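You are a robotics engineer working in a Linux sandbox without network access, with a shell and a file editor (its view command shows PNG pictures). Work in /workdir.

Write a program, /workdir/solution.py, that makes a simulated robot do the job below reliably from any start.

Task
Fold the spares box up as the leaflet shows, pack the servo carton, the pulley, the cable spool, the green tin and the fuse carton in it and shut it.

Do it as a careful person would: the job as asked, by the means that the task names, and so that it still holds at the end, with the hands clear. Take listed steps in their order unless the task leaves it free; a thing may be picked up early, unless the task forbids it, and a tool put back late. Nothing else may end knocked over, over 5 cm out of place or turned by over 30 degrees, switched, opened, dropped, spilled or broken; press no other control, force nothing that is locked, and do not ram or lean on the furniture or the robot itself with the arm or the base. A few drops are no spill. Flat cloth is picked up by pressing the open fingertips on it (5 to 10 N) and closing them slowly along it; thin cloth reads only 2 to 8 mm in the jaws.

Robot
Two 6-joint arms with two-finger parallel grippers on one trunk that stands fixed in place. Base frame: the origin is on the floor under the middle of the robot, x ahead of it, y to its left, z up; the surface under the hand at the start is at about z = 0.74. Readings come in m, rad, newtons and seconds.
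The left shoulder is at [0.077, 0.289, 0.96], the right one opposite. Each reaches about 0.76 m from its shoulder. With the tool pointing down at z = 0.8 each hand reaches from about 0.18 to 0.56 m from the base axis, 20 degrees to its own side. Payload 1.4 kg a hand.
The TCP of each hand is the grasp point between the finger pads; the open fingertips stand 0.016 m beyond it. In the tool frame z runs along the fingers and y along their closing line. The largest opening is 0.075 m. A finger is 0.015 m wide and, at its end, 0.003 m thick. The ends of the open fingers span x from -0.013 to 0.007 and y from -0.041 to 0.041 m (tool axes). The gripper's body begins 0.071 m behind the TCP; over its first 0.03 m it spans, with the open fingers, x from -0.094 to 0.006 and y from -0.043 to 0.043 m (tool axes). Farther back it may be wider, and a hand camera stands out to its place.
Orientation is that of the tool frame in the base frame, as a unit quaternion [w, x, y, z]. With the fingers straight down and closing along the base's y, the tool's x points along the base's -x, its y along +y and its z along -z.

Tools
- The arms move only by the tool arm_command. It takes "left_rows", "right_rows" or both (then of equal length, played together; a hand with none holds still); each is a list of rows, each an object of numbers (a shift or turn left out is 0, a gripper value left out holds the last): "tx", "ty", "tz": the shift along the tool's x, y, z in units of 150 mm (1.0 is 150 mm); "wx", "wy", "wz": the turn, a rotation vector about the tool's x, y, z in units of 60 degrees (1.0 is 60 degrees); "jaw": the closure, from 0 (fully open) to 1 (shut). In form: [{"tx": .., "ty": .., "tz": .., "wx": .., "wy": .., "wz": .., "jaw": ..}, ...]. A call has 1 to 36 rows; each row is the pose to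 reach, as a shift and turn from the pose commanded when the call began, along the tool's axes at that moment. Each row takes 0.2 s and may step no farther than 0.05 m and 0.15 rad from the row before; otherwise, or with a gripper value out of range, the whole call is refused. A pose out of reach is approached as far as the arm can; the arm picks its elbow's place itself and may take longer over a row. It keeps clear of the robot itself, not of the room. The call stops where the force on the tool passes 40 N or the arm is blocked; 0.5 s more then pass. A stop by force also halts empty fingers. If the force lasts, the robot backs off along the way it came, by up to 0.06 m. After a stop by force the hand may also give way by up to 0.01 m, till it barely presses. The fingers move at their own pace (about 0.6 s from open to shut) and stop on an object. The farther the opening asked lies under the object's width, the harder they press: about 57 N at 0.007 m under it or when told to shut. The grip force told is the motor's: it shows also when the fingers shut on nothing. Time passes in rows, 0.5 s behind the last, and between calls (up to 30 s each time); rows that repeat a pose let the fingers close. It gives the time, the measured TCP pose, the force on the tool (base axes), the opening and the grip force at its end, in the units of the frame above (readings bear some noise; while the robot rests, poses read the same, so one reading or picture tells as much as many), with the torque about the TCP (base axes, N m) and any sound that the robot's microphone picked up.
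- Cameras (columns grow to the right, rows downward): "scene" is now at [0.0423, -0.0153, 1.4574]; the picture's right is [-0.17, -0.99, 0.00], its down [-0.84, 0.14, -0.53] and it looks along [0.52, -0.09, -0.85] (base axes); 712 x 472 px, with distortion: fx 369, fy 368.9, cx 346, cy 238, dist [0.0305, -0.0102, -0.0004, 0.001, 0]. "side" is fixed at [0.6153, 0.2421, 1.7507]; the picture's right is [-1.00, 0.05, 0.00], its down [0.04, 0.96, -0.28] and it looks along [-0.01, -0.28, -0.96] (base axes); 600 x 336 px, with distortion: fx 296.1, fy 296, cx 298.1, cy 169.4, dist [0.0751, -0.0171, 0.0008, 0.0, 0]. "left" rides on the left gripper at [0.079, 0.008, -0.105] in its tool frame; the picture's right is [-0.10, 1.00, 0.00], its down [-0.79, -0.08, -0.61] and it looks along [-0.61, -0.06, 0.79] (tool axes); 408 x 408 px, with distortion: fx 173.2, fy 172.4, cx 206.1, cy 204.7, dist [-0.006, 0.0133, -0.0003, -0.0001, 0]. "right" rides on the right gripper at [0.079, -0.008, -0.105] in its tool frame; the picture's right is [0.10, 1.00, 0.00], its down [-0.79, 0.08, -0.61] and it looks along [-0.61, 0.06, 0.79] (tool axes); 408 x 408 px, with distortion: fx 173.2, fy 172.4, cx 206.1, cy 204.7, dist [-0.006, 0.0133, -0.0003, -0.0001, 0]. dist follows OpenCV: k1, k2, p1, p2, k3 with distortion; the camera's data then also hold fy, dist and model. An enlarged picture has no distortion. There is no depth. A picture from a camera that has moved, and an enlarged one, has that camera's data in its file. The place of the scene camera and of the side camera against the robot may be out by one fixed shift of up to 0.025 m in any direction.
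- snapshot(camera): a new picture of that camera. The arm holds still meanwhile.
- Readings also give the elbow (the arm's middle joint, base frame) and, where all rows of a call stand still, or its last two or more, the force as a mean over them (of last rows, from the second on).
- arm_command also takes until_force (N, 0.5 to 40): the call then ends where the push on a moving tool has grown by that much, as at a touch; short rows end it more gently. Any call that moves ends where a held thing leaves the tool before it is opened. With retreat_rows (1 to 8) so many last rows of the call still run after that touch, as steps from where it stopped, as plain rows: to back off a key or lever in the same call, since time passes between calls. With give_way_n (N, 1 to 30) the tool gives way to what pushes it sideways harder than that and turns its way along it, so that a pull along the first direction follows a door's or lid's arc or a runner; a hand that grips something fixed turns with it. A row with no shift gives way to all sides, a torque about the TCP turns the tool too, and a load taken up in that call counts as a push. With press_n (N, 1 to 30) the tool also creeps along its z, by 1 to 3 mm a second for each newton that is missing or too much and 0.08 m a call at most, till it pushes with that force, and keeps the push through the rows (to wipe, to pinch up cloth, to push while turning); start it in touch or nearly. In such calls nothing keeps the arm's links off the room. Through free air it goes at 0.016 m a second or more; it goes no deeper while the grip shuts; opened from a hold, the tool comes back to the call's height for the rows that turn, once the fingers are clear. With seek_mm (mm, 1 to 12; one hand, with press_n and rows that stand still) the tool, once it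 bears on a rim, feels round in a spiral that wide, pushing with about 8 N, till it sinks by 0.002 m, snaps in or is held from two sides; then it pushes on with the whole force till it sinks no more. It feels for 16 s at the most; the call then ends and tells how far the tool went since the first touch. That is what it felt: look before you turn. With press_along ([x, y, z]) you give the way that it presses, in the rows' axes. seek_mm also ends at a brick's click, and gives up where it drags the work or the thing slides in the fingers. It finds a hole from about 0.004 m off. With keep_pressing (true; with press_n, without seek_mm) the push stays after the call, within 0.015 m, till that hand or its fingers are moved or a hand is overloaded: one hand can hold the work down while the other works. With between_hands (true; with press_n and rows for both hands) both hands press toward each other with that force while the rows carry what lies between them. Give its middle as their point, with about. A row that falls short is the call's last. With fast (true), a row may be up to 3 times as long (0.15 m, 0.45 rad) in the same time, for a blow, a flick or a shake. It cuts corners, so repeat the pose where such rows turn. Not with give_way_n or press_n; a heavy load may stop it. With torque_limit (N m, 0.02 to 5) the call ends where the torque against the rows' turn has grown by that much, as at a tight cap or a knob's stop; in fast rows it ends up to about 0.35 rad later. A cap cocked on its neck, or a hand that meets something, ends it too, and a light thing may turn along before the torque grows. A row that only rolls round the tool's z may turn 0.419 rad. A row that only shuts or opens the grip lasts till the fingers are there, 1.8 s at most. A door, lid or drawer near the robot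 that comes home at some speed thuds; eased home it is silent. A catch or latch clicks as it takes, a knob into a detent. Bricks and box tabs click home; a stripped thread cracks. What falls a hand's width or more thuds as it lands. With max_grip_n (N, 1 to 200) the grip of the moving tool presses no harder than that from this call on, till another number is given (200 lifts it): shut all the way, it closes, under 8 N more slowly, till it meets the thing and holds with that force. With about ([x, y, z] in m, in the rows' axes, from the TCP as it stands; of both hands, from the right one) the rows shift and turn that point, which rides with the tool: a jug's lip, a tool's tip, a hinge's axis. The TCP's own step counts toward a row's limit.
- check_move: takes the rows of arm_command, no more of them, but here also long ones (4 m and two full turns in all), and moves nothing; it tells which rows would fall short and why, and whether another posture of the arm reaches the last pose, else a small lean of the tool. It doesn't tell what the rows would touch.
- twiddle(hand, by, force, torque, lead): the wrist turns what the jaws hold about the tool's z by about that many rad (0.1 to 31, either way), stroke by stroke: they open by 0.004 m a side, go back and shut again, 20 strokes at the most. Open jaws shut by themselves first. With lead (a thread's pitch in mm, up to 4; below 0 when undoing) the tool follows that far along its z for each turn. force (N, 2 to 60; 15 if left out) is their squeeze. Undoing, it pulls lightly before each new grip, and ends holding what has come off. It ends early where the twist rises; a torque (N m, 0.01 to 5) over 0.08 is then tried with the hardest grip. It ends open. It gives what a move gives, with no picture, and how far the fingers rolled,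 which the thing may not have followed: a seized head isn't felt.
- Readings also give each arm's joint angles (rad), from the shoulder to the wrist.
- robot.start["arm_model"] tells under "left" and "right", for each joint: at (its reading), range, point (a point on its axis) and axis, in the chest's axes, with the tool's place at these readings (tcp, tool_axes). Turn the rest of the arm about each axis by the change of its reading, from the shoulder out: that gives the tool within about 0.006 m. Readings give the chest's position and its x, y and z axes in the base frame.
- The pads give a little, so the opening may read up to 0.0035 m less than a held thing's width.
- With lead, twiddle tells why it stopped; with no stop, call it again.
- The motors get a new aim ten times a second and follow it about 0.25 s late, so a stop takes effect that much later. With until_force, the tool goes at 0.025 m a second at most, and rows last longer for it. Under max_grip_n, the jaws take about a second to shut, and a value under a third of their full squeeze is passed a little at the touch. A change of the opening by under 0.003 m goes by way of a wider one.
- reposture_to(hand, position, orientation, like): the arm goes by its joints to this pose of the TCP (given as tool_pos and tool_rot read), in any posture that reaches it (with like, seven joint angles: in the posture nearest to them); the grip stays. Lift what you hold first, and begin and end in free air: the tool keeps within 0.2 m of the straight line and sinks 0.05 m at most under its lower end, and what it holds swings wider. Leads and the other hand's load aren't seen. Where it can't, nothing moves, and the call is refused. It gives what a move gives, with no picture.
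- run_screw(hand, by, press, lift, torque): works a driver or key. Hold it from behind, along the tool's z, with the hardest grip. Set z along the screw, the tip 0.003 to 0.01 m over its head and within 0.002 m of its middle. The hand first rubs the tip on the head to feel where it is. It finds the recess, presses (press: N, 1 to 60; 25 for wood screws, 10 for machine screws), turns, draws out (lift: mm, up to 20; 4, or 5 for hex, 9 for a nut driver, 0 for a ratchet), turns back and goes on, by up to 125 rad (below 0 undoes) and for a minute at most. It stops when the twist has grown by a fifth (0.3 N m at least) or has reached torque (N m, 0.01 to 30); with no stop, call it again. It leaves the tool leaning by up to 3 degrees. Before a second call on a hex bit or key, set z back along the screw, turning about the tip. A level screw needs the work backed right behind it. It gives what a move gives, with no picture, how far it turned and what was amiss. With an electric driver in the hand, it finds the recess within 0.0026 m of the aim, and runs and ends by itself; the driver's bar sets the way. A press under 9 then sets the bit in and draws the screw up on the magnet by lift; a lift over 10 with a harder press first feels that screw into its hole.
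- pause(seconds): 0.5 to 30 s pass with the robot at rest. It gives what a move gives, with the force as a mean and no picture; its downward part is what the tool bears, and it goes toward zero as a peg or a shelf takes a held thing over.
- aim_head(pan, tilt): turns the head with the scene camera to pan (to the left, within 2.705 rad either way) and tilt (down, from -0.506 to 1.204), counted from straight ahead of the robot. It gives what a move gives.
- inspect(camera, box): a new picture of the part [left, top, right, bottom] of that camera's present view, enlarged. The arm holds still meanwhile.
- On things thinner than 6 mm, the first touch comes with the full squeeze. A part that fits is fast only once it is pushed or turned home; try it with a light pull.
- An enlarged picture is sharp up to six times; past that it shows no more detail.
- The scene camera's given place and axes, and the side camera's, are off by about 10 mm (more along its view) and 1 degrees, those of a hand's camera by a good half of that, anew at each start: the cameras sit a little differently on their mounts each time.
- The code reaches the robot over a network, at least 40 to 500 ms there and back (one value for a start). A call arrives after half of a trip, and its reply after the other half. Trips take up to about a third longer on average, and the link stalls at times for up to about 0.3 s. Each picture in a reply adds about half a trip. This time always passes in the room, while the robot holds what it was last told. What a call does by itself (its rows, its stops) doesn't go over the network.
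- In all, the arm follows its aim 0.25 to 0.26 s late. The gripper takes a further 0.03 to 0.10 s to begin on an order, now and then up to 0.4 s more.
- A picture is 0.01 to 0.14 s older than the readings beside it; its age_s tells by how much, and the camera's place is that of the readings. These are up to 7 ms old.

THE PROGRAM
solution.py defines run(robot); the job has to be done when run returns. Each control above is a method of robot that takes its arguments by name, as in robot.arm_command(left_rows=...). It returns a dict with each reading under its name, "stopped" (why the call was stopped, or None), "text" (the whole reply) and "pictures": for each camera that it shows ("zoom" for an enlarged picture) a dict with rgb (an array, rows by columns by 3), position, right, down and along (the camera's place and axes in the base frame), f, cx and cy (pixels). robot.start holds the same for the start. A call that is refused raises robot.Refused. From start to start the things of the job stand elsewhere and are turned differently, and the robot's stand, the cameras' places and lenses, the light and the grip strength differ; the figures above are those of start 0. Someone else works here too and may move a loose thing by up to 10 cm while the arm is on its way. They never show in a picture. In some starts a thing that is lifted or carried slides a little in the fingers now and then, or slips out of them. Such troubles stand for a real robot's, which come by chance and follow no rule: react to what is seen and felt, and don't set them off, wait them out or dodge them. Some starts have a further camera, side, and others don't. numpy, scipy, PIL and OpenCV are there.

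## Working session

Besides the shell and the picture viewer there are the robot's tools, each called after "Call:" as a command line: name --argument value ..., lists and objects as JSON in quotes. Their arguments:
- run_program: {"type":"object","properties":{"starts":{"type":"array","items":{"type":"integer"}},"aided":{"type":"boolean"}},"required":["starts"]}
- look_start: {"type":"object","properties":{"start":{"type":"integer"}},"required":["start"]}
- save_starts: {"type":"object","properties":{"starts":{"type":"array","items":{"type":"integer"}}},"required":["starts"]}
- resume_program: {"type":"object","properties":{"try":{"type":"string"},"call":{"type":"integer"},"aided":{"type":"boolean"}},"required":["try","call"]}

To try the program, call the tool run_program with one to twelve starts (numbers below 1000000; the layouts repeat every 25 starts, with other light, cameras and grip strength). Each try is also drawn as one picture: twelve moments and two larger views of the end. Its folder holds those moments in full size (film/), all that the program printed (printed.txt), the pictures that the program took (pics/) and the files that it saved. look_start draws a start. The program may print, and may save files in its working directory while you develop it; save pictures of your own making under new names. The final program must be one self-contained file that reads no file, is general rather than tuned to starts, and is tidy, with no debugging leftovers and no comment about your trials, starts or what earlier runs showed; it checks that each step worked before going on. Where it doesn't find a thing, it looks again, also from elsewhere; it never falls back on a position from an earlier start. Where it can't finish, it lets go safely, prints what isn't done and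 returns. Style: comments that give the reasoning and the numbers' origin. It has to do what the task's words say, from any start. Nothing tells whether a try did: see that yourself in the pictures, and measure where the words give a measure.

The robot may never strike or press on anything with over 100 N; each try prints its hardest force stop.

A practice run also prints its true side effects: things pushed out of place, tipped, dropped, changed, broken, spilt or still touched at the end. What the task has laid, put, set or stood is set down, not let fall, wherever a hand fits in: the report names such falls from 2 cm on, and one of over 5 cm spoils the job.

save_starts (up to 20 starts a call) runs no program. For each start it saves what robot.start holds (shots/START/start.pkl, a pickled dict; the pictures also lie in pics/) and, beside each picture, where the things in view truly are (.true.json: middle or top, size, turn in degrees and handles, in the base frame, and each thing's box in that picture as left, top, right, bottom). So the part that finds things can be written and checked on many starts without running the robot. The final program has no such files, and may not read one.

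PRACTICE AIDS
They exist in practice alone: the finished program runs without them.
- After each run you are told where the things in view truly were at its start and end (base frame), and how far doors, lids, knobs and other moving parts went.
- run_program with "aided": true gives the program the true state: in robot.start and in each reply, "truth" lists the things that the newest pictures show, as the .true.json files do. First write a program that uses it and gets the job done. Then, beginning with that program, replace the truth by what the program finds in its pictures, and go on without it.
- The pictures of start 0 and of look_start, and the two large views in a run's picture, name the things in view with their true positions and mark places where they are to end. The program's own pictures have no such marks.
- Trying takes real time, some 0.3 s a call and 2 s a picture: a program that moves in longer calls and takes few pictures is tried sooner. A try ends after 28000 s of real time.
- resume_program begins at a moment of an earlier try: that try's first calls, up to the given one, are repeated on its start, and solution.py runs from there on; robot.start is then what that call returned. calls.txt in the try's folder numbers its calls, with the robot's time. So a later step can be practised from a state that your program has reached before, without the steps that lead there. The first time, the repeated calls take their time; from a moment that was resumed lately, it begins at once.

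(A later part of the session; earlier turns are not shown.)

```bash
cd /workdir/dev; cat p5_plan.py p4_cal.py
```

```text
# ---------------------------------------------------------------- room to move
# The hand as balls (x, y, z, radius) in the tool's frame, measured on pictures of it. A finger is a
# wedge, 68 mm long and 98 mm wide at its root; y counts from its pad.

FINGER_BALLS = np.array([[-10, 6, -38, 14], [-5, 14, -70, 14], [-32, 12, -62, 17], [-58, 14, -72, 16], [-84, 14, -76, 16]], float)
BODY_BALLS = np.array([[-16, 24, -92, 24], [-16, -24, -92, 24], [-76, 24, -92, 24], [-76, -24, -92, 24], [-46, 0, -132, 32],
                       [-46, 0, -182, 36], [15, 0, -135, 9], [50, 0, -135, 9], [85, 0, -132, 20]], float)
HAND_BALLS = np.concatenate([FINGER_BALLS, FINGER_BALLS * [1, -1, 1, 1], BODY_BALLS])
OPENS = np.repeat([0.5, -0.5, 0.0], [5, 5, 9])
RADII = np.r_[HAND_BALLS[:, 3], 36, 36, [46] * 5]
# The shut fingers' two outer faces over their first 40 mm.
NOSE = np.array([[5 - part * (10 + 0.85 * d), s * (3 + 0.3 * d), -d] for d in np.arange(0, 41, 2.0)
                 for part in (0, 0.33, 0.67, 1) for s in (1, -1)])
# Room (mm) that is all a move could wish for, and the least that it may have.
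AMPLE, TIGHT = 25.0, 6.0


def hand_balls(T, jaw):
    return apply_each(T, HAND_BALLS[:, :3] + np.asarray(jaw)[..., None, None] * OPENS[:, None] * EY)


def arm_balls(hand, q, jaw):
    """The middles of the balls of hand, wrist motor and forearm; RADII go with them."""
    T, p, a = chain(hand, q)
    motor = p[..., 4:5, :] + SIDE[hand] * a[..., 4:5, :] * [[45], [78]]
    forearm = p[..., 3:4, :] + (p[..., 2:3, :] - p[..., 3:4, :]) * np.linspace(0, 1, 5)[:, None]
    return np.concatenate([hand_balls(T, jaw), motor, forearm], -2)


def between(a, b):
    """The least gap between each arm in a and any arm in b (arrays of arm_balls)."""
    b = b.reshape(-1, len(RADII), 3)
    gaps = cdist(a.reshape(-1, 3), b.reshape(-1, 3)) - np.tile(RADII, len(b))
    return (gaps.min(1).reshape(a.shape[:-1]) - RADII).min(-1)


def other(hand):
    return 'right' if hand == 'left' else 'left'


def parked(hand):
    """Beside the work, out of the scene camera's view of it and of the other hand's way."""
    return pose([250, 280, 960] if hand == 'left' else [230, -480, 970], axes(-UP, [-1, 0, 0]))


PARKED = {hand: arm_balls(hand, joints_for(hand, parked(hand)), 75) for hand in SIDE}


def box_points(angles, without=()):
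    """A search tree of points on the panels that stand off the table."""
    poses = panel_poses(angles)
    found = [np.zeros((1, 3)) - 1000]
    for k, name in enumerate(PANELS):
        if name not in without:
            rim = RIM[RIM_OWNER == k][::5]
            points = apply(poses[name], np.concatenate([rim.mean(0) + (rim - rim.mean(0)) * s for s in (1, 0.7, 0.35)]))
            found.append(points[points[:, 2] > 8])
    return cKDTree(np.concatenate(found))


class Way:
    """One way to do a move: its keys in the box frame, a cost for being unusual, and the caller's details."""

    def __init__(self, keys, cost=0.0, **details):
        self.keys, self.cost = keys, cost
        self.__dict__.update(details)


class Ways:
    """The ways to do one move that keep the hand clear of the box's own walls, cheapest first."""

    def __init__(self, ways, walls):
        ways = sorted(ways, key=lambda way: way.cost)
        T = np.array([[key.T for key in way.keys] for way in ways])
        jaw = np.array([[key.jaw for key in way.keys] for way in ways], float)
        balls = hand_balls(T, jaw)
        clear = (np.minimum(walls.query(balls)[0], balls[..., 2]) + 8 - HAND_BALLS[:, 3]).min((1, 2))
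        keep = np.nonzero(clear >= TIGHT)[0]
        self.ways, self.T, self.jaw = [ways[i] for i in keep], T[keep], jaw[keep]
        self.load = np.array([[key.load for key in way.keys] for way in self.ways])
        self.clear, self.cost = np.minimum(clear[keep], AMPLE), np.array([way.cost for way in self.ways])

    def margins(self, model, room, boxes):
        """The least room of each way at each box pose, or without a room only what the joints leave.

        0.01 rad of joint range counts as 1.5 mm. A hand may bear down only where there is table.
        """
        T = boxes[:, None, None] @ self.T
        q = model.joints_for(T)
        margin = np.minimum(150 * model.slack(q).min(-1), self.clear)
        b, w = np.nonzero(margin >= TIGHT)
        if room is not None and len(b):
            q, turn = q[b, w], np.swapaxes(boxes[b, :3, :3], -1, -2)
            loaded = q - model.x[:6] + Arm.spring(model.hand, q, self.load[w, :, :3] @ turn, self.load[w, :, 3:] @ turn)
            footing = np.where(self.load[w, :, 2] < -12, on_map(room.support, T[b, w, :, :3, 3]) + 15, AMPLE)
            balls = arm_balls(model.hand, q, self.jaw[w])
            room_left = np.min([room.margin(balls), between(balls, PARKED[other(model.hand)]) - 12, 150 * slack(loaded) + 6, footing], axis=0)
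            margin[b, w] = np.minimum(margin[b, w], room_left.min(-1, initial=AMPLE))
        return margin

    def scores(self, model, room, boxes):
        """The best score at each box pose: a way's least room less its cost."""
        parts = np.array_split(boxes, min(len(boxes), 1 + len(boxes) * self.jaw.size // 20000))
        margins = np.concatenate([self.margins(model, room, part) for part in parts])
        return np.where(margins >= TIGHT, margins - self.cost, -np.inf).max(1, initial=-np.inf)

    def balls(self, model, box, which):
        return arm_balls(model.hand, model.joints_for(box @ self.T[which]), self.jaw[which])


class Choice:
    def __init__(self, score, hand, way, hold=None):
        self.score, self.hand, self.way, self.hold = score, hand, way, hold


def choose(rig, room, box, ways, holds=None):
    """The best hand and way at this box pose, with a hold for the other hand if the move needs one.

    The score is the least room less the costs. Returns None if nothing leaves TIGHT.
    """
    best = None
    for hand, arm in rig.arms.items():
        margin = ways.margins(arm.model, room, box[None])[0]
        order = [i for i in np.argsort(ways.cost - margin, kind='stable') if margin[i] >= TIGHT]
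        if holds is not None and order:
            model = rig[other(hand)].model
            held = holds.margins(model, room, box[None])[0]
            free = np.nonzero(held >= TIGHT)[0]
            free = free[np.argsort((holds.cost - held)[free], kind='stable')[:150]]
            if not len(free):
                continue
            holding = holds.balls(model, box, free)
        for i in order[:12]:
            score, hold = margin[i] - ways.cost[i], None
            if best and score <= best.score:
                break
            if holds is not None:
                # The controller itself keeps the arms about 8 mm further apart than the balls do.
                both = np.minimum(np.minimum(held[free], margin[i]), between(holding, ways.balls(arm.model, box, i)).min(-1) - 8)
                scores = np.where(both >= TIGHT, both - ways.cost[i] - holds.cost[free], -np.inf)
                score, hold = scores.max(), holds.ways[free[scores.argmax()]]
            if score > (best.score if best else -np.inf):
                best = Choice(score, hand, ways.ways[i], hold)
    return best


def route(rig, room, hand, goal, jaw, walls=None, load=0.0):
    """Tool poses that take a hand to a goal through free air, straight in its joints or by one detour.

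    walls(points) gives the distance to the box; load is the radius of a thing in the fingers.
    """
    arm, partner = rig[hand], rig[other(hand)]
    a, b = arm.model.joints_for(arm.key.T), arm.model.joints_for(goal)
    standing = arm_balls(partner.hand, partner.model.joints_for(partner.at), partner.width)

    def margin(q):
        balls, tip = arm_balls(hand, q, jaw), chain(hand, q)[0][..., :3, 3]
        room_left = np.minimum(np.minimum(room.margin(balls), between(balls, standing) - 8), 150 * arm.model.slack(q) + 10)
        tip_room = np.minimum(tip[..., 2] - TABLE_Z, room.distance(tip))
        if walls is not None:
            room_left = np.minimum(room_left, (walls(balls) + 8 - RADII).min(-1))
            tip_room = np.minimum(tip_room, walls(tip))
        return np.minimum(room_left, tip_room - load - jaw / 4 - 5)

    # Near its ends a route need have no more room than the ends themselves.
    s = np.linspace(0, 1, 13)[1:, None]
    ends = margin(np.array([a, b]))
    wanted = np.minimum(AMPLE, np.minimum(ends[0] - 2 + 3 * np.arange(24), ends[1] - 2 + 3 * np.arange(24)[::-1]))
    rng, best = np.random.default_rng(0), None
    for count, width in ((1, 0.0), (60, 0.12), (150, 0.3), (400, 0.55)):
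        part = rng.uniform(0.1, 0.9, (count, 1)) if width else np.array([[0.5]])
        via = a + part * (b - a) + rng.normal(size=(count, 6)) * width * [1, 1, 1, 1, 1, 2]
        q = np.concatenate([a + s * (via - a)[:, None], via[:, None] + s * (b - via)[:, None]], 1)
        lack = np.maximum(wanted - margin(q), 0).max(1)
        length = np.linalg.norm(via - a, axis=1) + np.linalg.norm(b - via, axis=1)
        i = np.argmin(lack + length)
        if best is None or lack[i] < best[0]:
            best = lack[i], q[i]
        if best[0] < 1:
            break
    if best[0] > AMPLE - TIGHT:
        raise Failed(f'the {hand} hand has no clear way to {np.round(goal[:3, 3])}')
    steps = int(np.clip(np.abs(np.diff(best[1], axis=0)).max(1).sum() / 0.26, 1, 12))
    return list(arm.model.foot(arm.model.x) @ chain(hand, best[1][np.linspace(-1, 23, 2 * steps + 1)[1:].round().astype(int)])[0])


def travel(rig, room, hand, key, walls=None, load=0.0):
    arm = rig[hand]
    arm.trim = np.zeros(6)
    jaw = arm.key.jaw if key.jaw is None else key.jaw
    for _ in range(2):
        if not rig.move(hand, *[Key(T, jaw) for T in route(rig, room, hand, key.T, max(jaw, arm.width), walls, load)],
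                        step=40.0, turn=7.5, hold=1):
            if arm.adrift:
                rig.jump(hand, key.T)
            return
    raise Failed(f'the {hand} hand met something on its way')


# ---------------------------------------------------------------- where to put the box
# No one place on the table suits all folds, so the box is slid about between them. These are the places
# (x, y, yaw) that are considered; every second one along each axis is tried for working at.

PLACES = np.stack(np.meshgrid(np.arange(200.0, 561, 20), np.arange(-340.0, 261, 20), np.arange(-180.0, 180, 10), indexing='ij'), -1)
# Points of the box that have to stay over the table, and by how much.
FEET, FOOTING = np.array([[0.0, 0, 0], [-90, 110, 0], [90, 110, 0], [0, 240, 0]]), np.array([40.0, -15, -15, 0])


def outline(*shapes):
    """Points on the rims of all panels, for each of these sets of angles."""
    found = []
    for angles in shapes:
        poses = panel_poses(angles)
        found += [apply(poses[name], np.concatenate([mid_plane(PANELS[name][3]), RIM[RIM_OWNER == k][::45]])) for k, name in enumerate(PANELS)]
    found = np.concatenate(found)
    return found[np.unique(np.round(found / 12), axis=0, return_index=True)[1]]


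def box_margin(room, boxes, points):
    """The room that the box itself has; it may come closer to things than a hand, as a touch is harmless."""
    footing = (on_map(room.support, apply_each(boxes, FEET)) - FOOTING).min(-1)
    return np.minimum(np.minimum(room.distance(apply_each(boxes, points)).min(-1) + 8, footing), AMPLE)


class Step:
    """A move as it is planned: its ways, the holds that go with it, and the box's shapes on the way."""

    def __init__(self, ways, holds, *shapes):
        self.ways, self.holds, self.points = ways, holds, outline(*shapes)

    def choose(self, rig, room, box):
        margin = box_margin(room, box, self.points)
        choice = choose(rig, room, box, self.ways, self.holds) if margin > 0 else None
        if choice:
            choice.score -= (AMPLE - margin) / 3
        return choice

    def hopes(self, rig, room, boxes):
        """What the score can be at best at each box pose, from the joints' ranges alone."""
        margin, hopes = box_margin(room, boxes, self.points), np.full(len(boxes), -np.inf)
        fits = margin > 0
        for hand in SIDE if fits.any() else ():
            scores = self.ways.scores(rig[hand].model, None, boxes[fits])
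            if self.holds:
                scores = np.minimum(scores, self.holds.scores(rig[other(hand)].model, None, boxes[fits]))
            hopes[fits] = np.maximum(hopes[fits], scores)
        return hopes - (AMPLE - margin) / 3


class Slides:
    """The shortest slides from a box pose to all PLACES. Ten degrees count as 30 mm, and tight spots many times over."""

    def __init__(self, rig, room, box, angles, grips):
        self.start, self.places = np.array([*box[:2, 3], yaw_of(box)]), PLACES.reshape(-1, 3)
        margin = box_margin(room, on_table(*self.places.T), outline(angles))
        free = margin > -10
        reach = np.max([grips.scores(arm.model, room, on_table(*self.places[free].T)) for arm in rig.arms.values()], axis=0)
        margin[free] = np.clip(reach + 4, -30, margin[free])
        off = self.places - self.start
        first = np.argmin(np.linalg.norm(np.c_[off[:, :2], 3 * wrap(off[:, 2])], axis=1) - margin / 2)
        weight = np.where(margin >= min(3, margin[first]), 1 + np.exp((18 - margin) / 4), np.inf)
        index, edges = np.arange(len(margin)).reshape(PLACES.shape[:3]), []
        padded = np.pad(index, ((1, 1), (1, 1), (0, 0)), mode='edge')
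        for i, j, k in itertools.product((-1, 0, 1), repeat=3):
            a, b = index.ravel(), np.roll(padded, (i, j, k), (0, 1, 2))[1:-1, 1:-1].ravel()
            a, b = a[a != b], b[a != b]
            step = self.places[a] - self.places[b]
            edges.append(np.c_[a, b, np.linalg.norm(np.c_[step[:, :2], 3 * wrap(step[:, 2])], axis=1) * (weight[a] + weight[b]) / 2])
        edges = np.concatenate(edges)
        a, b, cost = np.unique(edges[np.isfinite(edges[:, 2])], axis=0).T
        graph = coo_matrix((cost, (a.astype(int), b.astype(int))), shape=(len(margin),) * 2)
        self.cost, self.before = dijkstra(graph.tocsr(), indices=first, return_predecessors=True)

    def stops(self):
        index = np.arange(len(self.cost)).reshape(PLACES.shape[:3])[::2, ::2, ::2].ravel()
        return index[np.isfinite(self.cost[index])]

    def poses(self, index):
        return on_table(*self.places[index].T)

    def path(self, index):
        """The box poses on the way to a place, with the grid's corners rounded off."""
        chain_ = [index]
        while self.before[chain_[-1]] >= 0:
            chain_.append(self.before[chain_[-1]])
        path = np.vstack([self.start, self.places[chain_[::-1]]])
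        path[:, 2] = np.degrees(np.unwrap(np.radians(path[:, 2])))
        for _ in range(2):
            path[1:-1] = (path[:-2] + 2 * path[1:-1] + path[2:]) / 4
        return on_table(*path.T)


def worth(score):
    """What a step's score adds to a place: nothing if it can't be done, and no more beyond an easy 20."""
    return np.where(np.isfinite(score), np.clip(score + 4, 1, 24), 0)


def best_place(rig, room, slides, steps, later):
    """The path to the place that suits these steps best, and the later ones if it can, and its best score."""
    stops, weights = slides.stops(), np.r_[[1.0] * len(steps), [0.3] * len(later)]
    scores = np.array([step.hopes(rig, room, slides.poses(stops)) for step in steps + later])
    toll, exact = np.log1p(slides.cost[stops] / 300), np.zeros(scores.shape, bool)
    # The best-looking place is worked out exactly, step by step, till it stays the best.
    while len(stops):
        first = worth(scores[:len(steps)]).max(0)
        value = np.where(first > 0, 2 * first + weights @ worth(scores) - toll, -np.inf)
        i = value.argmax()
        if np.isinf(value[i]):
            break
        todo = np.nonzero(~exact[:, i] & np.isfinite(scores[:, i]))[0]
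        if not len(todo):
            log('place', ints(slides.places[stops[i]]), ints(scores[:, i]), 'evals', exact.sum(), 'cost', round(slides.cost[stops[i]]))
            return slides.path(stops[i]), scores[:len(steps), i].max()
        choice = (steps + later)[todo[0]].choose(rig, room, slides.poses(stops[i]))
        scores[todo[0], i], exact[todo[0], i] = choice.score if choice else -np.inf, True
    return None, -np.inf

# ---------------------------------------------------------------- calibration
# The readings may be 20 mm off, but the card is 3 mm thick. The flat blank serves as a target:
# each hand views it in several postures, and its own fingertips tie the camera to the tool.

LENS = np.array([77.0, 0, -121])
TIP_WINDOW = [140, 140, 280, 280]
BACKLASH = math.radians(0.1)


def apexes(width):
    """The corners of the fingertips nearest the camera, in the tool's frame."""
    return np.array([[4.5, -width / 2 - 1.0, 0.0], [4.5, width / 2 + 1.0, 0.0]])


def find_apexes(zooms, lens, width):
    """The two fingertip corners in enlarged hand pictures, or None.

    The fingers are all that stays dark while the background changes from view to view.
    """
    bright = cv2.GaussianBlur(np.max([z.rgb.max(axis=2) for z in zooms], axis=0), (0, 0), 1.0)
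    found = []
    for u, v in zooms[0].flat(apply(inverse(lens), apexes(width))).astype(int):
        left, top = max(0, u - 60), max(0, v - 70)
        window = bright[top:v + 90, left:u + 60]
        level = cv2.threshold(window, 0, 255, cv2.THRESH_OTSU)[0]
        _, labels, stats, _ = cv2.connectedComponentsWithStats((window <= level).astype(np.uint8))
        rooted = [k for k in np.unique(labels[-1]) if k]
        if not rooted:
            return None
        k = max(rooted, key=lambda k: stats[k, cv2.CC_STAT_AREA])
        rows, columns = np.nonzero(labels == k)
        tip = rows < rows.min() + 4
        row, column = rows.min(), round(columns[tip].mean())
        if row < 12 or row > len(window) - 20 or np.ptp(columns[tip]) > 16:
            return None
        # The end lies where the brightness is halfway between the finger's and the background's.
        profile = window[row - 8:row + 9, column].astype(float)
        if profile[:3].mean() < 1.5 * profile[-3:].mean():
            return None
        light = np.clip((profile - profile[-3:].mean()) / (profile[:3].mean() - profile[-3:].mean()), 0, 1)
        found.append([left + columns[tip].mean(), top + row - 8.5 + light.sum()])
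    return np.array(found)


def camera_play(model, q):
    """The covariance of the hand camera's pose, in its own axes, that the joints' backlash leaves."""
    here = model.tool(q) @ model.lens()
    J = jacobian(lambda v: gap(here, model.tool(v) @ model.lens()), q, [1e-4] * 6)[1]
    return J @ J.T * BACKLASH ** 2 + spread(0.15, 0.03)


def solve_calibration(models, views, tips, box):
    """Fits both arms' models and the blank's place (x, y, yaw) to all views; returns that place.

    views holds (hand, joint readings, Fit); tips maps a hand to (zoom, pixels, opening).
    """
    hands = list(models)
    spreads = np.r_[np.tile(ArmModel.SPREAD, len(hands)), 60.0, 60.0, 20.0]
    centre = np.r_[np.zeros(len(spreads) - 3), box]
    z = np.r_[np.concatenate([models[h].x for h in hands]), box]
    steps = np.r_[ArmModel.SPREAD, 1.0, 1.0, 1.0] * 1e-3
    misfit = []
    for round_ in range(6):
        H, g, misfit = np.diag(spreads ** -2), (z - centre) / spreads ** 2, []
        for k, hand in enumerate(hands):
            model, own = models[hand], np.r_[18 * k:18 * k + 18, len(z) - 3:len(z)]
            terms = [(lambda v, q=q, fit=fit: gap(fit.camera, inverse(on_table(*v[18:])) @ model.tool(q, v[:18]) @ model.lens(v[:18])),
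                      fit.cov[:6, :6] + camera_play(model, q)) for h, q, fit in views if h == hand]
            if hand in tips:
                zoom, pixels, width = tips[hand]
                terms.append((lambda v: (zoom.flat(apply(inverse(model.lens(v[:18])), apexes(width))) - pixels).ravel(),
                              np.eye(4) * 0.6 ** 2))
            for f, cov in terms:
                e, J = jacobian(f, z[own], steps)
                W = np.linalg.inv(cov)
                misfit.append(math.sqrt(e @ W @ e / len(e)))
                if round_ >= 2:
                    W = W / (1 + (misfit[-1] / 2.5) ** 2)
                H[np.ix_(own, own)] += J.T @ W @ J
                g[own] += J.T @ W @ e
        z = z - np.linalg.solve(H, g)
        for k, hand in enumerate(hands):
            models[hand].x = z[18 * k:18 * k + 18]
    return z[-3:], float(np.median(misfit))


def survey_poses(hand, room, box, count):
    """Poses that look down on the blank and differ most in their joints, in an order that is short to drive."""
    rng, found = np.random.default_rng(0), []
    for _ in range(4000):
        R = axes(rot([*rng.normal(size=2), 0], 42 * math.sqrt(rng.uniform())) @ -UP, [*rng.normal(size=2), 0])
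        sight, spot = R @ [-0.61, 0, 0.79], apply(box, rng.uniform([-110, -120, 0], [110, 190, 0]))
        camera = spot + sight * (rng.uniform(75, 130) + (R @ LENS)[2]) / min(sight[2], -0.65)
        T = pose(camera - R @ LENS, R)
        q = joints_for(hand, T)
        if slack(q) > 0.15 and q[2] < 2.45 and sight[2] < -0.65 and min(T[0, 3], camera[0], spot[0] + 30) > 240:
            balls = arm_balls(hand, q, 75)
            if min(room.margin(balls), between(balls, PARKED[other(hand)]) - 30) > 35:
                found.append((q * [2, 2, 1.5, 1, 1, 0.5], T))
    if len(found) < count:
        raise Failed(f'the {hand} hand cannot get a view of the blank')
    Q = np.array([q for q, _ in found])
    chosen = [int(np.linalg.norm(Q - Q.mean(0), axis=1).argmin())]
    while len(chosen) < count:
        chosen.append(int(np.linalg.norm(Q[:, None] - Q[chosen], axis=2).min(1).argmax()))
    order = min(itertools.permutations(chosen), key=lambda o: np.abs(np.diff(Q[list(o)] / [2, 2, 1.5, 1, 1, 0.5], axis=0)).max(1).sum())
    return [found[i][1] for i in order]


def find_blank(picture, camera, near=None):
    """The Fit of the flat blank in a picture from a camera that isn't calibrated, or None."""
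    box = search_box(picture, camera, {}, near)
    if box is None:
        return None
    guess = inverse(box) @ camera
    fit = fit_box(picture, guess, level_play(guess, 10, 4) + spread(15, 3), widest=14)
    log('blank', fit.count, round(fit.share, 2))
    return fit if fit.share > 0.7 and fit.count > 250 else None


def calibrate(rig, room, box, pictures, count=7):
    """Fits both arms' models; returns the blank's pose as the calibrated arms see it.

    Adds scene pictures to the list while each arm is away from where it parks and hides the table.
    """
    views, tips = [], {}
    for hand, arm in rig.arms.items():
        zooms = []
        for k, T in enumerate(survey_poses(hand, room, box, count)):
            travel(rig, room, hand, Key(T, 75))
            fit = find_blank(rig.picture(hand), arm.camera, box)
            if fit:
                views.append((hand, arm.q, fit))
            if hand not in tips:
                zooms.append(rig.zoom(hand, TIP_WINDOW))
                pixels = find_apexes(zooms, arm.model.mount, 75) if len(zooms) > 2 else None
                if pixels is not None:
                    tips[hand] = zooms[0], pixels, 75
            if k in (0, count - 1):
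                pictures.append(rig.picture('scene'))
        travel(rig, room, hand, Key(parked(hand)))
        if hand not in tips or sum(v[0] == hand for v in views) < count - 3:
            raise Failed(f'the {hand} camera gave too few clear views of the blank')
    place, misfit = solve_calibration({h: a.model for h, a in rig.arms.items()}, views, tips, [*box[:2, 3], yaw_of(box)])
    log('cal', place, round(misfit, 2), *[np.r_[np.degrees(a.model.x[:6]), a.model.x[12:15], np.degrees(a.model.x[15:])] for a in rig.arms.values()])
    DEBUG['cal'] = [(h, q, f.camera, f.cov) for h, q, f in views]
    if misfit > 3:
        raise Failed('the views of the blank do not agree')
    return on_table(*place)
```

```bash
cd /workdir/dev; cat p6_fold.py d0.py e2.py e3.py
```

```text
# ---------------------------------------------------------------- ways to fold
# A crease keeps half of a brief bend, and 0.6 of it once it has been held for SET seconds.
SET, KEPT = 12.0, 0.585
SIDES = ('left side', 'right side')
COMPASS = [np.array([cos(a), sin(a), 0.0]) for a in range(0, 360, 45)]


def leant(direction, deg):
    """The turn that leans an upright hand this far towards a level direction."""
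    return rot(cross(UP, direction), deg)


def leans(*degrees):
    return [(0, EX)] + [(deg, direction) for deg in degrees for direction in COMPASS]


class Straddle:
    """Hand poses for folding a flap that lies on the table, with one hand.

    The inner fingertip pins the card 'inset' mm inside the crease and the outer pad holds the
    flap's edge. Tilting the hand about the inner tip lifts the edge; nothing has to get under it.
    """

    def __init__(self, name, along, flip, pitch, inset, box=np.eye(4), press=21.0):
        self.name, self.along, self.flip, self.pitch, self.inset, self.press = name, along, flip, pitch, inset, press
        _, point, away, _ = PANELS[name]
        out = np.array([*away, 0.0])
        self.frame = box @ pose(np.array([*point, 0.0]) + along * np.abs(cross(UP, out)), np.column_stack([out, cross(UP, out), UP]))

    def moved(self, inset, box):
        return Straddle(self.name, self.along, self.flip, self.pitch, inset, box, self.press)

    def closed(self, tilt):
        """The flap lies flat against the outer pad, at 90 degrees more than the tilt."""
        return self.key(tilt, self.inset * cos(tilt) + 1.5, self.inset * cos(tilt) - 2)

    def over(self, angle, press=None):
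        """The outer tip, halfway up the flap's back, presses it over to this angle."""
        r = self.inset / 2
        x, z = self.inset + r * cos(angle) + 1.5 * sin(angle), r * sin(angle) - 1.5 * cos(angle) - 1.5
        return self.key(math.degrees(math.atan2(z, x)), math.hypot(x, z), math.hypot(x, z) - 1.5, press)

    def key(self, tilt, opening, jaw=None, press=None, above=0.0, shove=0.0):
        """The inner tip stays put when the fingers stand 'opening' apart; jaw is what is asked of them."""
        F = self.frame
        pin = apply(F, [-self.inset, 0, CARD + 5 * abs(sin(self.pitch)) + 3 * sin(max(tilt, 0)) + above])
        R = F[:3, :3] @ rot(-EY, tilt) @ rot(EX, self.pitch) @ axes(-UP, [0, self.flip, 0])
        middle = pin + F[:3, :3] @ [cos(tilt), 0, sin(tilt)] * opening / 2
        return Key(pose(middle, R), opening if jaw is None else jaw, -(self.press if press is None else press) * UP - shove * F[:3, 0], at=pin)


def straddles(name, alongs, inset, tilt, length=None):
    for (k, along), flip, pitch in itertools.product(enumerate(alongs), (1, -1), (0, -10, 10, -20, 20)):
        s = Straddle(name, along, flip, pitch, inset)
        keys = [s.key(0, 75, above=70), s.key(-3, 75), s.key(30, 60), s.key(tilt, 20)]
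        yield Way(keys + ([s.moved(length, np.eye(4)).over(120)] if length else []), 0.4 * abs(pitch) + k, straddle=s)


def wall_grips(names, pitches, ys=(0, -30, 30)):
    for name, flip, pitch, y in itertools.product(names, (1, -1), pitches, ys):
        yield pose([PANELS[name][1][0], y, 20], rot(EX, pitch) @ axes(-UP, [0, flip, 0])), pitch, y


def holds(spots, sides, ys):
    """Ways to hold the box down: shut fingers on one of these spots, or a grip on one of these sides."""
    for (k, spot), (deg, direction) in itertools.product(enumerate(spots), leans(18, 32, 44)):
        for roll in (0, 50, -50) if deg else range(0, 360, 45):
            R = leant(direction, deg) @ axes(-UP, rot(UP, roll) @ direction)
            key = Key(pose([*spot, CARD + 5 * sin(deg)], R), 0, -18 * UP)
            yield Way([key.raised(80), key], 0.06 * deg + 0.3 * k)
    for G, pitch, y in wall_grips(sides, (0, -15, 15, -30, 30, -42, 42), ys):
        key = Key(G, 30, -14 * UP)
        yield Way([key.raised(70), key], 1 + 0.04 * abs(pitch))


EAR_BEND = {-1: 142.0, 1: 163.0}


def ear_keys(name, rest, lean, rolls, steps):
    """Shut fingers push an ear round its crease; the side wall rests at 'rest' degrees.

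    A push near the crease would tip the side inwards till the ear jams on the card below, so it
    lands 17 mm from the ear's end. Also returns how far the fingers overhang the ear on the whole.
    """
    side, (_, y), (_, away), outline = PANELS[name]
    across = PANELS[side][2][0]
    spot = [across * (HALF_W + 23), away * (max(abs(p[1]) for p in outline) - 17), CARD / 2]
    keys, overhang = [], []
    for part in np.linspace(0, 1, steps + 1):
        angle, roll = -20 + part * (EAR_BEND[away] + 20), rolls[0] + part * (rolls[1] - rolls[0])
        R = lean @ axes(-UP, [across * sin(roll), -away * cos(roll), 0])
        # The push stands the side upright as it goes.
        E = panel_poses({side: np.interp(angle, [0, 60], [rest, max(rest, 87)]), name: angle})[name]
        push, nose = unit(E[:3, 2] * [1, 1, 0]), NOSE @ R.T
        low = nose[nose[:, 2] <= 16]
        lead = (low @ push).max()
        touch = np.average(low, axis=0, weights=np.exp(low @ push - lead)) * [1, 1, 0]
        touch += push * (lead - touch @ push)
        overhang.append((lead - (nose[:8] @ push).max()) / 16)
        keys.append(Key(pose(apply(E, spot) - touch - push * CARD / 2, R), 0, push * max(angle, 0) / EAR_BEND[away]))
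    return keys, max(overhang[0] / 2.5, overhang[1] / 1.6, *overhang[2:])


def ear_pushes(name, rest):
    wall = box_points({PANELS[name][0]: 88}, [n for n in PANELS if n != PANELS[name][0]])
    for (deg, direction), first, turn in itertools.product(leans(14, 28), range(-140, 121, 20), (0, 45, 90)):
        lean, rolls = leant(direction, deg), (first, first + turn)
        keys, overhang = ear_keys(name, rest, lean, rolls, 4)
        if overhang < 0.38 and wall.query(np.concatenate([apply(key.T, NOSE) for key in keys]))[0].min() > 6:
            yield Way([keys[0].raised(60), *keys, keys[3].raised(60)], 0.1 * deg + 0.02 * turn + 15 * overhang, lean=lean, rolls=rolls)


# The front wall, its top and the inner wall are three creases in a row, and whichever bears the
# largest moment takes all the bend. These paths come from a static model of that. A row gives a
# fingertip's y and z, the force (y, z) needed there, the hand's outward lean and its opening.
# RAISE is for the outer pad, which drags the edge upwards so that the front wall's crease goes first.
RAISE = [(-179, 5, 0, 0, 0, 66), (-168, 6, 1, 1, 0, 66), (-158, 20, 2, 3, 0, 60), (-143, 38, 2.5, 3, 0, 50),
         (-123, 55, 3, 3, 0, 40), (-99, 67, 3, 2, 0, 34), (-72, 70, 3, 0, 0, 30)]
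# ROLL is for the inner tip. It keeps pushing inwards till the outer finger is low enough to catch the
# front wall, which the lean brings about sooner; then both go down astride the doubled wall.
ROLL = [(-154, 66, 0, 0, 0, 10), (-110, 76, 1, 0, 0, 40), (-76, 79, 2, -1, 6, 52), (-48, 73, 1, -2, 12, 52),
        (-37, 60, 1, -4, 12, 56), (-35, 50, 0, -6, 12, 58), (-44, 44, -1, -8, 12, 56), (-45, 36, -1, -10, 12, 46),
        (-44, 28, 0, -10, 8, 37), (-46, 16, 0, -10, 4, 32), (-66.6, 14, 0, -3, 0, 10)]


def front_keys(path, x, flip, pitch):
    keys = []
    for y, z, fy, fz, lean, jaw in path:
        R = rot(EX, lean) @ rot(EY, pitch) @ axes(-UP, [flip, 0, 0])
        tip, inward = np.array([x, y, z + 5 * abs(sin(pitch))]), R[:, 1] * np.sign(R[1, 1])
        keys.append(Key(pose(tip + inward * (jaw / 2 if path is RAISE else -jaw / 2 - 1.5), R), jaw, [0, fy, fz], at=tip))
    return keys


def front_ways():
    for x, flip, pitch in itertools.product((0, -35, 35, -65, 65), (1, -1), (0, -10, 10, -20, 20)):
        up, over = front_keys(RAISE, x, flip, pitch), front_keys(ROLL, x, flip, pitch)
        yield Way([up[0].raised(60), up[0], up[-1], over[0].raised(30), over[0], over[5], over[-1], over[-1].raised(70)],
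                  0.03 * abs(x) + 0.3 * abs(pitch), shape=(x, flip, pitch))


def top_presses():
    """Shut fingers on the wall top, which drives the inner wall's tabs into their slots."""
    for x, (deg, direction), roll in itertools.product((0, -45, 45), leans(15), range(0, 360, 45)):
        key = Key(pose([x, -73, 47 + 5 * sin(deg)], leant(direction, deg) @ axes(-UP, [cos(roll), sin(roll), 0])), 0, -20 * UP)
        # The fingers' 10 mm long ends are surest to meet the 9 mm wide top if they lie across it.
        yield Way([key.raised(45), key], 0.03 * abs(x) + 0.3 * deg + 2 * abs(cos(roll)))


def slide_grips(angles, pitches, ys):
    tip = angles.get('floor', 0)
    names = [name for name in SIDES if angles.get(name, 0) > 55]
    ways = [Way([Key(tipped(tip) @ G, 30).raised(70), Key(tipped(tip) @ G, 30)], 0.15 * abs(pitch - tip) + 0.03 * abs(y))
            for G, pitch, y in wall_grips(names, tip + np.array(pitches), ys)]
    return Ways(ways, box_points({}))


def viewpoints(spot, distance):
    """Ways for a hand camera to look at a spot, 12 degrees off the fingers' direction, where they hide nothing."""
    for (deg, direction), roll in itertools.product(leans(18, 36, 52), range(0, 360, 30)):
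        R = leant(direction, deg) @ axes(-UP, [cos(roll), sin(roll), 0])
        sight = R @ [-sin(12), 0, cos(12)]
        yield Way([Key(pose(spot - distance * sight - R @ LENS, R), 75)], 30 * (1 + sight[2]))


def tipping(G, deg):
    """The key for a grip G on a side wall when the floor is tipped so far; the table takes the back crease's moment."""
    return Key(tipped(deg) @ G, 0, -UP * deg / 18, at=np.array([G[0, 3], 121.7, 0]))


def tips(turns, pitches):
    """Ways to grip a side wall with the floor at the first of these angles, and to take it through the rest."""
    for G, pitch, y in wall_grips(SIDES, pitches):
        keys = [tipping(G, deg).with_jaw(30) for deg in turns]
        yield Way([keys[0].raised(70), *keys, keys[-1].raised(70)], 0.05 * abs(pitch - max(turns) / 2) + 0.03 * abs(y), G=G)


# The lid's rise (degrees from the table), how far from its far edge it is pushed, and how far the
# fingers stay behind the true arc. Sliding towards the hinge, they hold the box down by friction;
# staying behind, they draw the flap in past the front wall.
SHUT = [(30, 16, 0), (45, 16, 0), (60, 16, 0), (75, 16, 0), (90, 16, 0), (103, 18, 0), (115, 20, 0),
        (128, 25, 0), (140, 30, 2), (152, 35, 5), (162, 38, 8), (170, 38, 8), (176, 38, 4), (180, 38, 0)]
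LET_GO = 6


def lid_angles(rise):
    return {'back': min(rise, 90), 'lid': max(rise - 90, 0)}


def shut_keys(path, x, roll, first, last):
    """Shut fingers push the lid over: with their side on its far edge, later with their tip on its face."""
    keys = []
    for rise, inset, behind in path:
        R = from_rotvec(np.radians(first + (last - first) * (rise - 30) / 150)) @ axes(-UP, [cos(roll), sin(roll), 0])
        L = panel_poses(lid_angles(rise))['lid']
        nose, push = NOSE[NOSE[:, 2] >= -16], L[:3, 2]
        lead = nose @ R.T @ push
        touch = np.average(nose, axis=0, weights=np.exp(lead - lead.max()))
        spot = apply(L, [x, 266.5 - inset - touch[2], 0]) + behind * EY
        force = 2.0 * (push if rise > 90 else -EY / sin(rise)) * min(1, max(0, rise - 25) / 40)
        keys.append(Key(pose(spot - R @ touch, R), 0, force))
    return keys


def shut_ways():
    for x, roll, back, (deg, direction), (deg2, direction2) in itertools.product((0,), range(-180, 180, 30), (0,), leans(15, 30), leans(20)):
        first, last = deg * cross(UP, direction), deg2 * cross(UP, direction2)
        nose = NOSE @ (from_rotvec(np.radians(first)) @ axes(-UP, [cos(roll), sin(roll), 0])).T
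        # At first the lid is nearly level, and a finger that overhangs its edge would only press it down.
        overhang = (nose[:8, 1].min() - nose[NOSE[:, 2] >= -20, 1].min()) / 20
        if overhang < 0.12:
            keys = shut_keys([(20, 16, 12), *SHUT[2::3], SHUT[-1]], x, roll, first, last)
            yield Way([keys[0].raised(70), *keys, keys[-1].raised(60)], 0.1 * deg + 0.1 * deg2, shape=(x, roll, first, last))


EARS = tuple(f'{hand} {end} ear' for end in ('front', 'back') for hand in SIDE)
TUCKS = ('left wing', 'right wing', 'flap')
TIP_TURNS = (0, 38, 76, 40)
# The angles that each move is expected to leave; those of exactly 90 degrees are held by the tabs.
LEAVES = {**{name: {name: 80} for name in SIDES}, **{name: {name: 88} for name in EARS}, **{name: {name: 95} for name in TUCKS},
          'top': {'top': 25}, 'front': dict.fromkeys(('front', 'top', 'inner', *SIDES, *EARS[:2]), 90), 'tabs': {},
          'back': {'floor': 33, 'back': 0}, 'floor': {'floor': 0, 'back': 33}, 'lid': {'back': 90, 'lid': 90}}


def plan_step(name, angles):
    """The Step for a move when the box's creases stand at these angles."""
    walls, nothing = box_points(angles), box_points({})
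    if name in SIDES:
        return Step(Ways(straddles(name, (0,), 24, 34, 45), box_points(angles, [name])), None, *[{**angles, name: a} for a in (0, 60, 120)])
    if name in EARS:
        side = PANELS[name][0]
        across, away = PANELS[side][2][0], PANELS[name][2][1]
        spots = [(-across * x, -away * y) for x, y in ((40, 30), (0, 30), (70, -10), (-40, 40))]
        spots += [(x, y) for x in (-60, 60) for y in (-120, 110, 200)]
        return Step(Ways(ear_pushes(name, angles[side]), box_points(angles, [name])),
                    Ways(holds(spots, [s for s in SIDES if s != side], (0, -35, 35)), walls), angles)
    if name == 'top':
        return Step(Ways(straddles(name, (0, -25, 25, -92, 92), 19, 37), box_points(angles, ['top', 'inner'])), None, angles)
    if name == 'front':
        spots = [(x, y) for y in (35, 15, 50) for x in (0, -40, 40, -75, 75)]
        return Step(Ways(front_ways(), box_points(angles, ['front', 'top', 'inner', *EARS[:2]])),
                    Ways(holds(spots, SIDES, (35, 10)), walls), angles, {**angles, 'front': 70})
    if name == 'tabs':
        return Step(Ways(top_presses(), nothing), None, angles)
    if name == 'back':
        return Step(Ways(tips(TIP_TURNS, range(20, 61, 8)), nothing), None, *[{**angles, 'floor': a, 'back': 0} for a in TIP_TURNS[:3]])
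    if name in TUCKS:
        alongs = (0, -40, 40) if name == 'flap' else (205, 220, 190)
        return Step(Ways(straddles(name, alongs, 32, 34, 37), box_points(angles, [name])), None, angles)
    if name == 'floor':
        return Step(Ways(tips((angles['floor'], 0), (0, 15, 30, 45)), nothing), None, angles, {**angles, **LEAVES[name]})
    lids = [{**angles, **lid_angles(rise)} for rise in (33, 70, SHUT[LET_GO][0], 150)]
    return Step(Ways(shut_ways(), nothing), Ways(holds([], SIDES, (-35, -15)), box_points(lids[2])), *lids)

# ---- debugging helpers (not part of the final program)
import pickle,os,glob
np.set_printoptions(precision=1,suppress=True,linewidth=220)
def log(*a):
    with open('log.txt','a') as f: print(*a,file=f)
def truth_of(r): return {t['name'].replace('spares box ',''):t for t in r.get('truth',[])}
def true_box(r):
    b=truth_of(r)['spares box']
    return on_table(b['centre'][0]*1000,b['centre'][1]*1000,b['yaw'])
def angles_of(r):
    T=truth_of(r)
    s=' '.join(f"{''.join(w[0] for w in n.split())}={t['now']:.0f}" for n,t in T.items() if 'now' in t and abs(t['now'])>.5)
    if 'spares box' in T:
        b=T['spares box'];s+=f" box{np.array(b['centre'])*1000} y{b['yaw']:.0f} t{b['tilt']}"
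    return s
CALLS=[0]
class Counted:
    def __init__(s,robot): s.r=robot;s.start=robot.start;s.Refused=robot.Refused
    def __getattr__(s,n):
        def f(**k):
            CALLS[0]+=1;r=getattr(s.r,n)(**k)
            for l in r['text'].split('\n'):
                if any(w in l for w in('sound','click','heard','thud','short','reach')): log('   !!',CALLS[0],l[:200])
            return r
        return f
def say(tag,g,B,*hs):
    I=inverse(B)
    log(f"[{CALLS[0]}] {tag} t={g.reply.get('time_s')}",*[f"{h[0]} at{apply(I,g[h].at[:3,3])} aim{apply(I,g[h].key.T[:3,3])} F{B[:3,:3].T@g[h].force} w{g[h].width:.1f}" for h in hs],angles_of(g.reply),(g.reply['stopped'] or '')[:60])
def P(B,tip,z,x): return B@pose(tip,axes(z,x))
CAMS={}
def look(g,cam,p,size):
    if cam not in CAMS: CAMS[cam]=g.picture(cam)
    c=CAMS[cam];X=apply(inverse(c.told),p);u,v=c.pixels(X);k=size/2/X[2]*c.f[0];W,H=c.size;a=k*W/H
    r=g.robot.inspect(camera=cam,box=[int(max(0,u-a)),int(max(0,v-k)),int(min(W,u+a)),int(min(H,v+k))])
    if 'truth' in r: g.reply=dict(g.reply,truth=r['truth'])
def save(name,g,**more):
    pickle.dump(({h:(dict(a.__dict__,model=None,key=(a.key.T,a.key.jaw,a.key.load)),a.model.mount,a.model.x) for h,a in g.arms.items()},CALLS[0],more),open(f'{name}.pkl','wb'));log('saved',name,'after call',CALLS[0])
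def load(robot,run,name):
    g=Rig.__new__(Rig);g.robot=Counted(robot);g.reply=robot.start
    A,CALLS[0],more=pickle.load(open(f'/workdir/runs/{run}/{name}.pkl','rb'))
    g.arms={}
    for h,(d,m,x) in A.items():
        a=g.arms[h]=Arm.__new__(Arm);a.__dict__.update(d);a.model=ArmModel(h,m);a.model.x=x;a.adrift=d.get('adrift',False)
        k=d.get('key');a.key=Key(k[0],k[1],k[2][:3],k[2][3:]) if k else Key(a.at,d['jaw'])
    return g,more
def tilted(lean,deg): return -UP*cos(deg)-np.array([*lean,0])*sin(deg)
def jsay(tag,g,B,h):
    a=g[h];I=inverse(B)
    log(f"[{CALLS[0]}] {tag} t={g.reply.get('time_s')} at{apply(I,a.at[:3,3])} aim{apply(I,a.key.T[:3,3])} F{B[:3,:3].T@a.force} lag(mrad){1000*(joints_for(h,a.sent)-a.q)}",(g.reply['stopped'] or '')[:40])

DEBUG={}
PHASES=[SIDES,EARS,('top',),('front',),('tabs',),('back',),TUCKS,('floor',),('lid',)]
def chain_from(j,k0,k1=99):
    for k,ph in list(enumerate(PHASES))[k0:k1]:
        j.work(ph,*PHASES[k+1:k+3]);keep(f'ph{k}',j)
@guarded
def run(robot):
    j=Job(Rig(Counted(robot)))
    j.look_round();keep('cal',j)
    chain_from(j,0)
def peek(g,h):
    r=g.robot.inspect(camera=h,box=[90,90,330,310])
    if 'truth' in r: g.reply=dict(g.reply,truth=r['truth'])
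LAST={}
def changes(r):
    T=truth_of(r);o=[]
    for n,t in T.items():
        if 'now' in t and abs(t['now']-LAST.get(n,0))>=2: LAST[n]=t['now'];o.append(f"{''.join(w[0] for w in n.split())}={t['now']:.0f}")
    if 'spares box' in T:
        b=T['spares box'];v=np.r_[np.array(b['centre'])*1000,b['yaw'],b['tilt']]
        if np.abs(v-LAST.get('box',0)).max()>=2: LAST['box']=v;o.append('box '+ints(v))
    return ' '.join(o)
def ints(v): return '('+' '.join(f'{x:.0f}' for x in v)+')'
def T(j,h,tag):
    g=j.rig;a=g[h];I=inverse(j.box)
    log(CALLS[0],tag,'at'+ints(apply(I,a.at[:3,3])),'lag'+ints(I[:3,:3]@(a.key.T-a.at)[:3,3]),'w%.1f'%a.width,'F'+ints(I[:3,:3]@a.force),changes(g.reply),(g.reply['stopped'] or '')[:70])
def keep(name,j,**m):
    d={k:v for k,v in j.__dict__.items() if k not in('rig','room','more')}
    room={k:v for k,v in j.room.__dict__.items() if k!='field'}
    save(name,j.rig,job=d,room=room,clicks=j.rig.clicks,**m)
def load_room(d):
    r=Room.__new__(Room);r.__dict__.update(d);r.raise_field();return r
def job(robot,run,start,name):
    g,m=load(robot,f'{run:03d}_start{start}',name);j=Job(g);j.__dict__.update(m['job']);j.room=load_room(m['room']);g.clicks=m['clicks'];j.more=m;return j,g
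def resync(j):
    """after a replay: take the arms as they are"""
    g=j.rig;g.take(g.robot.start)
    for h,a in g.arms.items():
        a.sent=a.told;a.key=Key(a.at,a.width);a.trim=np.zeros(6);g.jump(h,pose(UP*max(0,830-a.at[2,3]))@a.at)
    j.park();j.relocate();log('resync',{k:round(v) for k,v in j.angles.items()})
def guarded(f):
    def run(robot):
        try: f(robot)
        except Exception as e:
            import traceback;log('CRASH',''.join(l for l in traceback.format_exc().splitlines(True) if '~' not in l and '^' not in l)[-700:])
    return run
```

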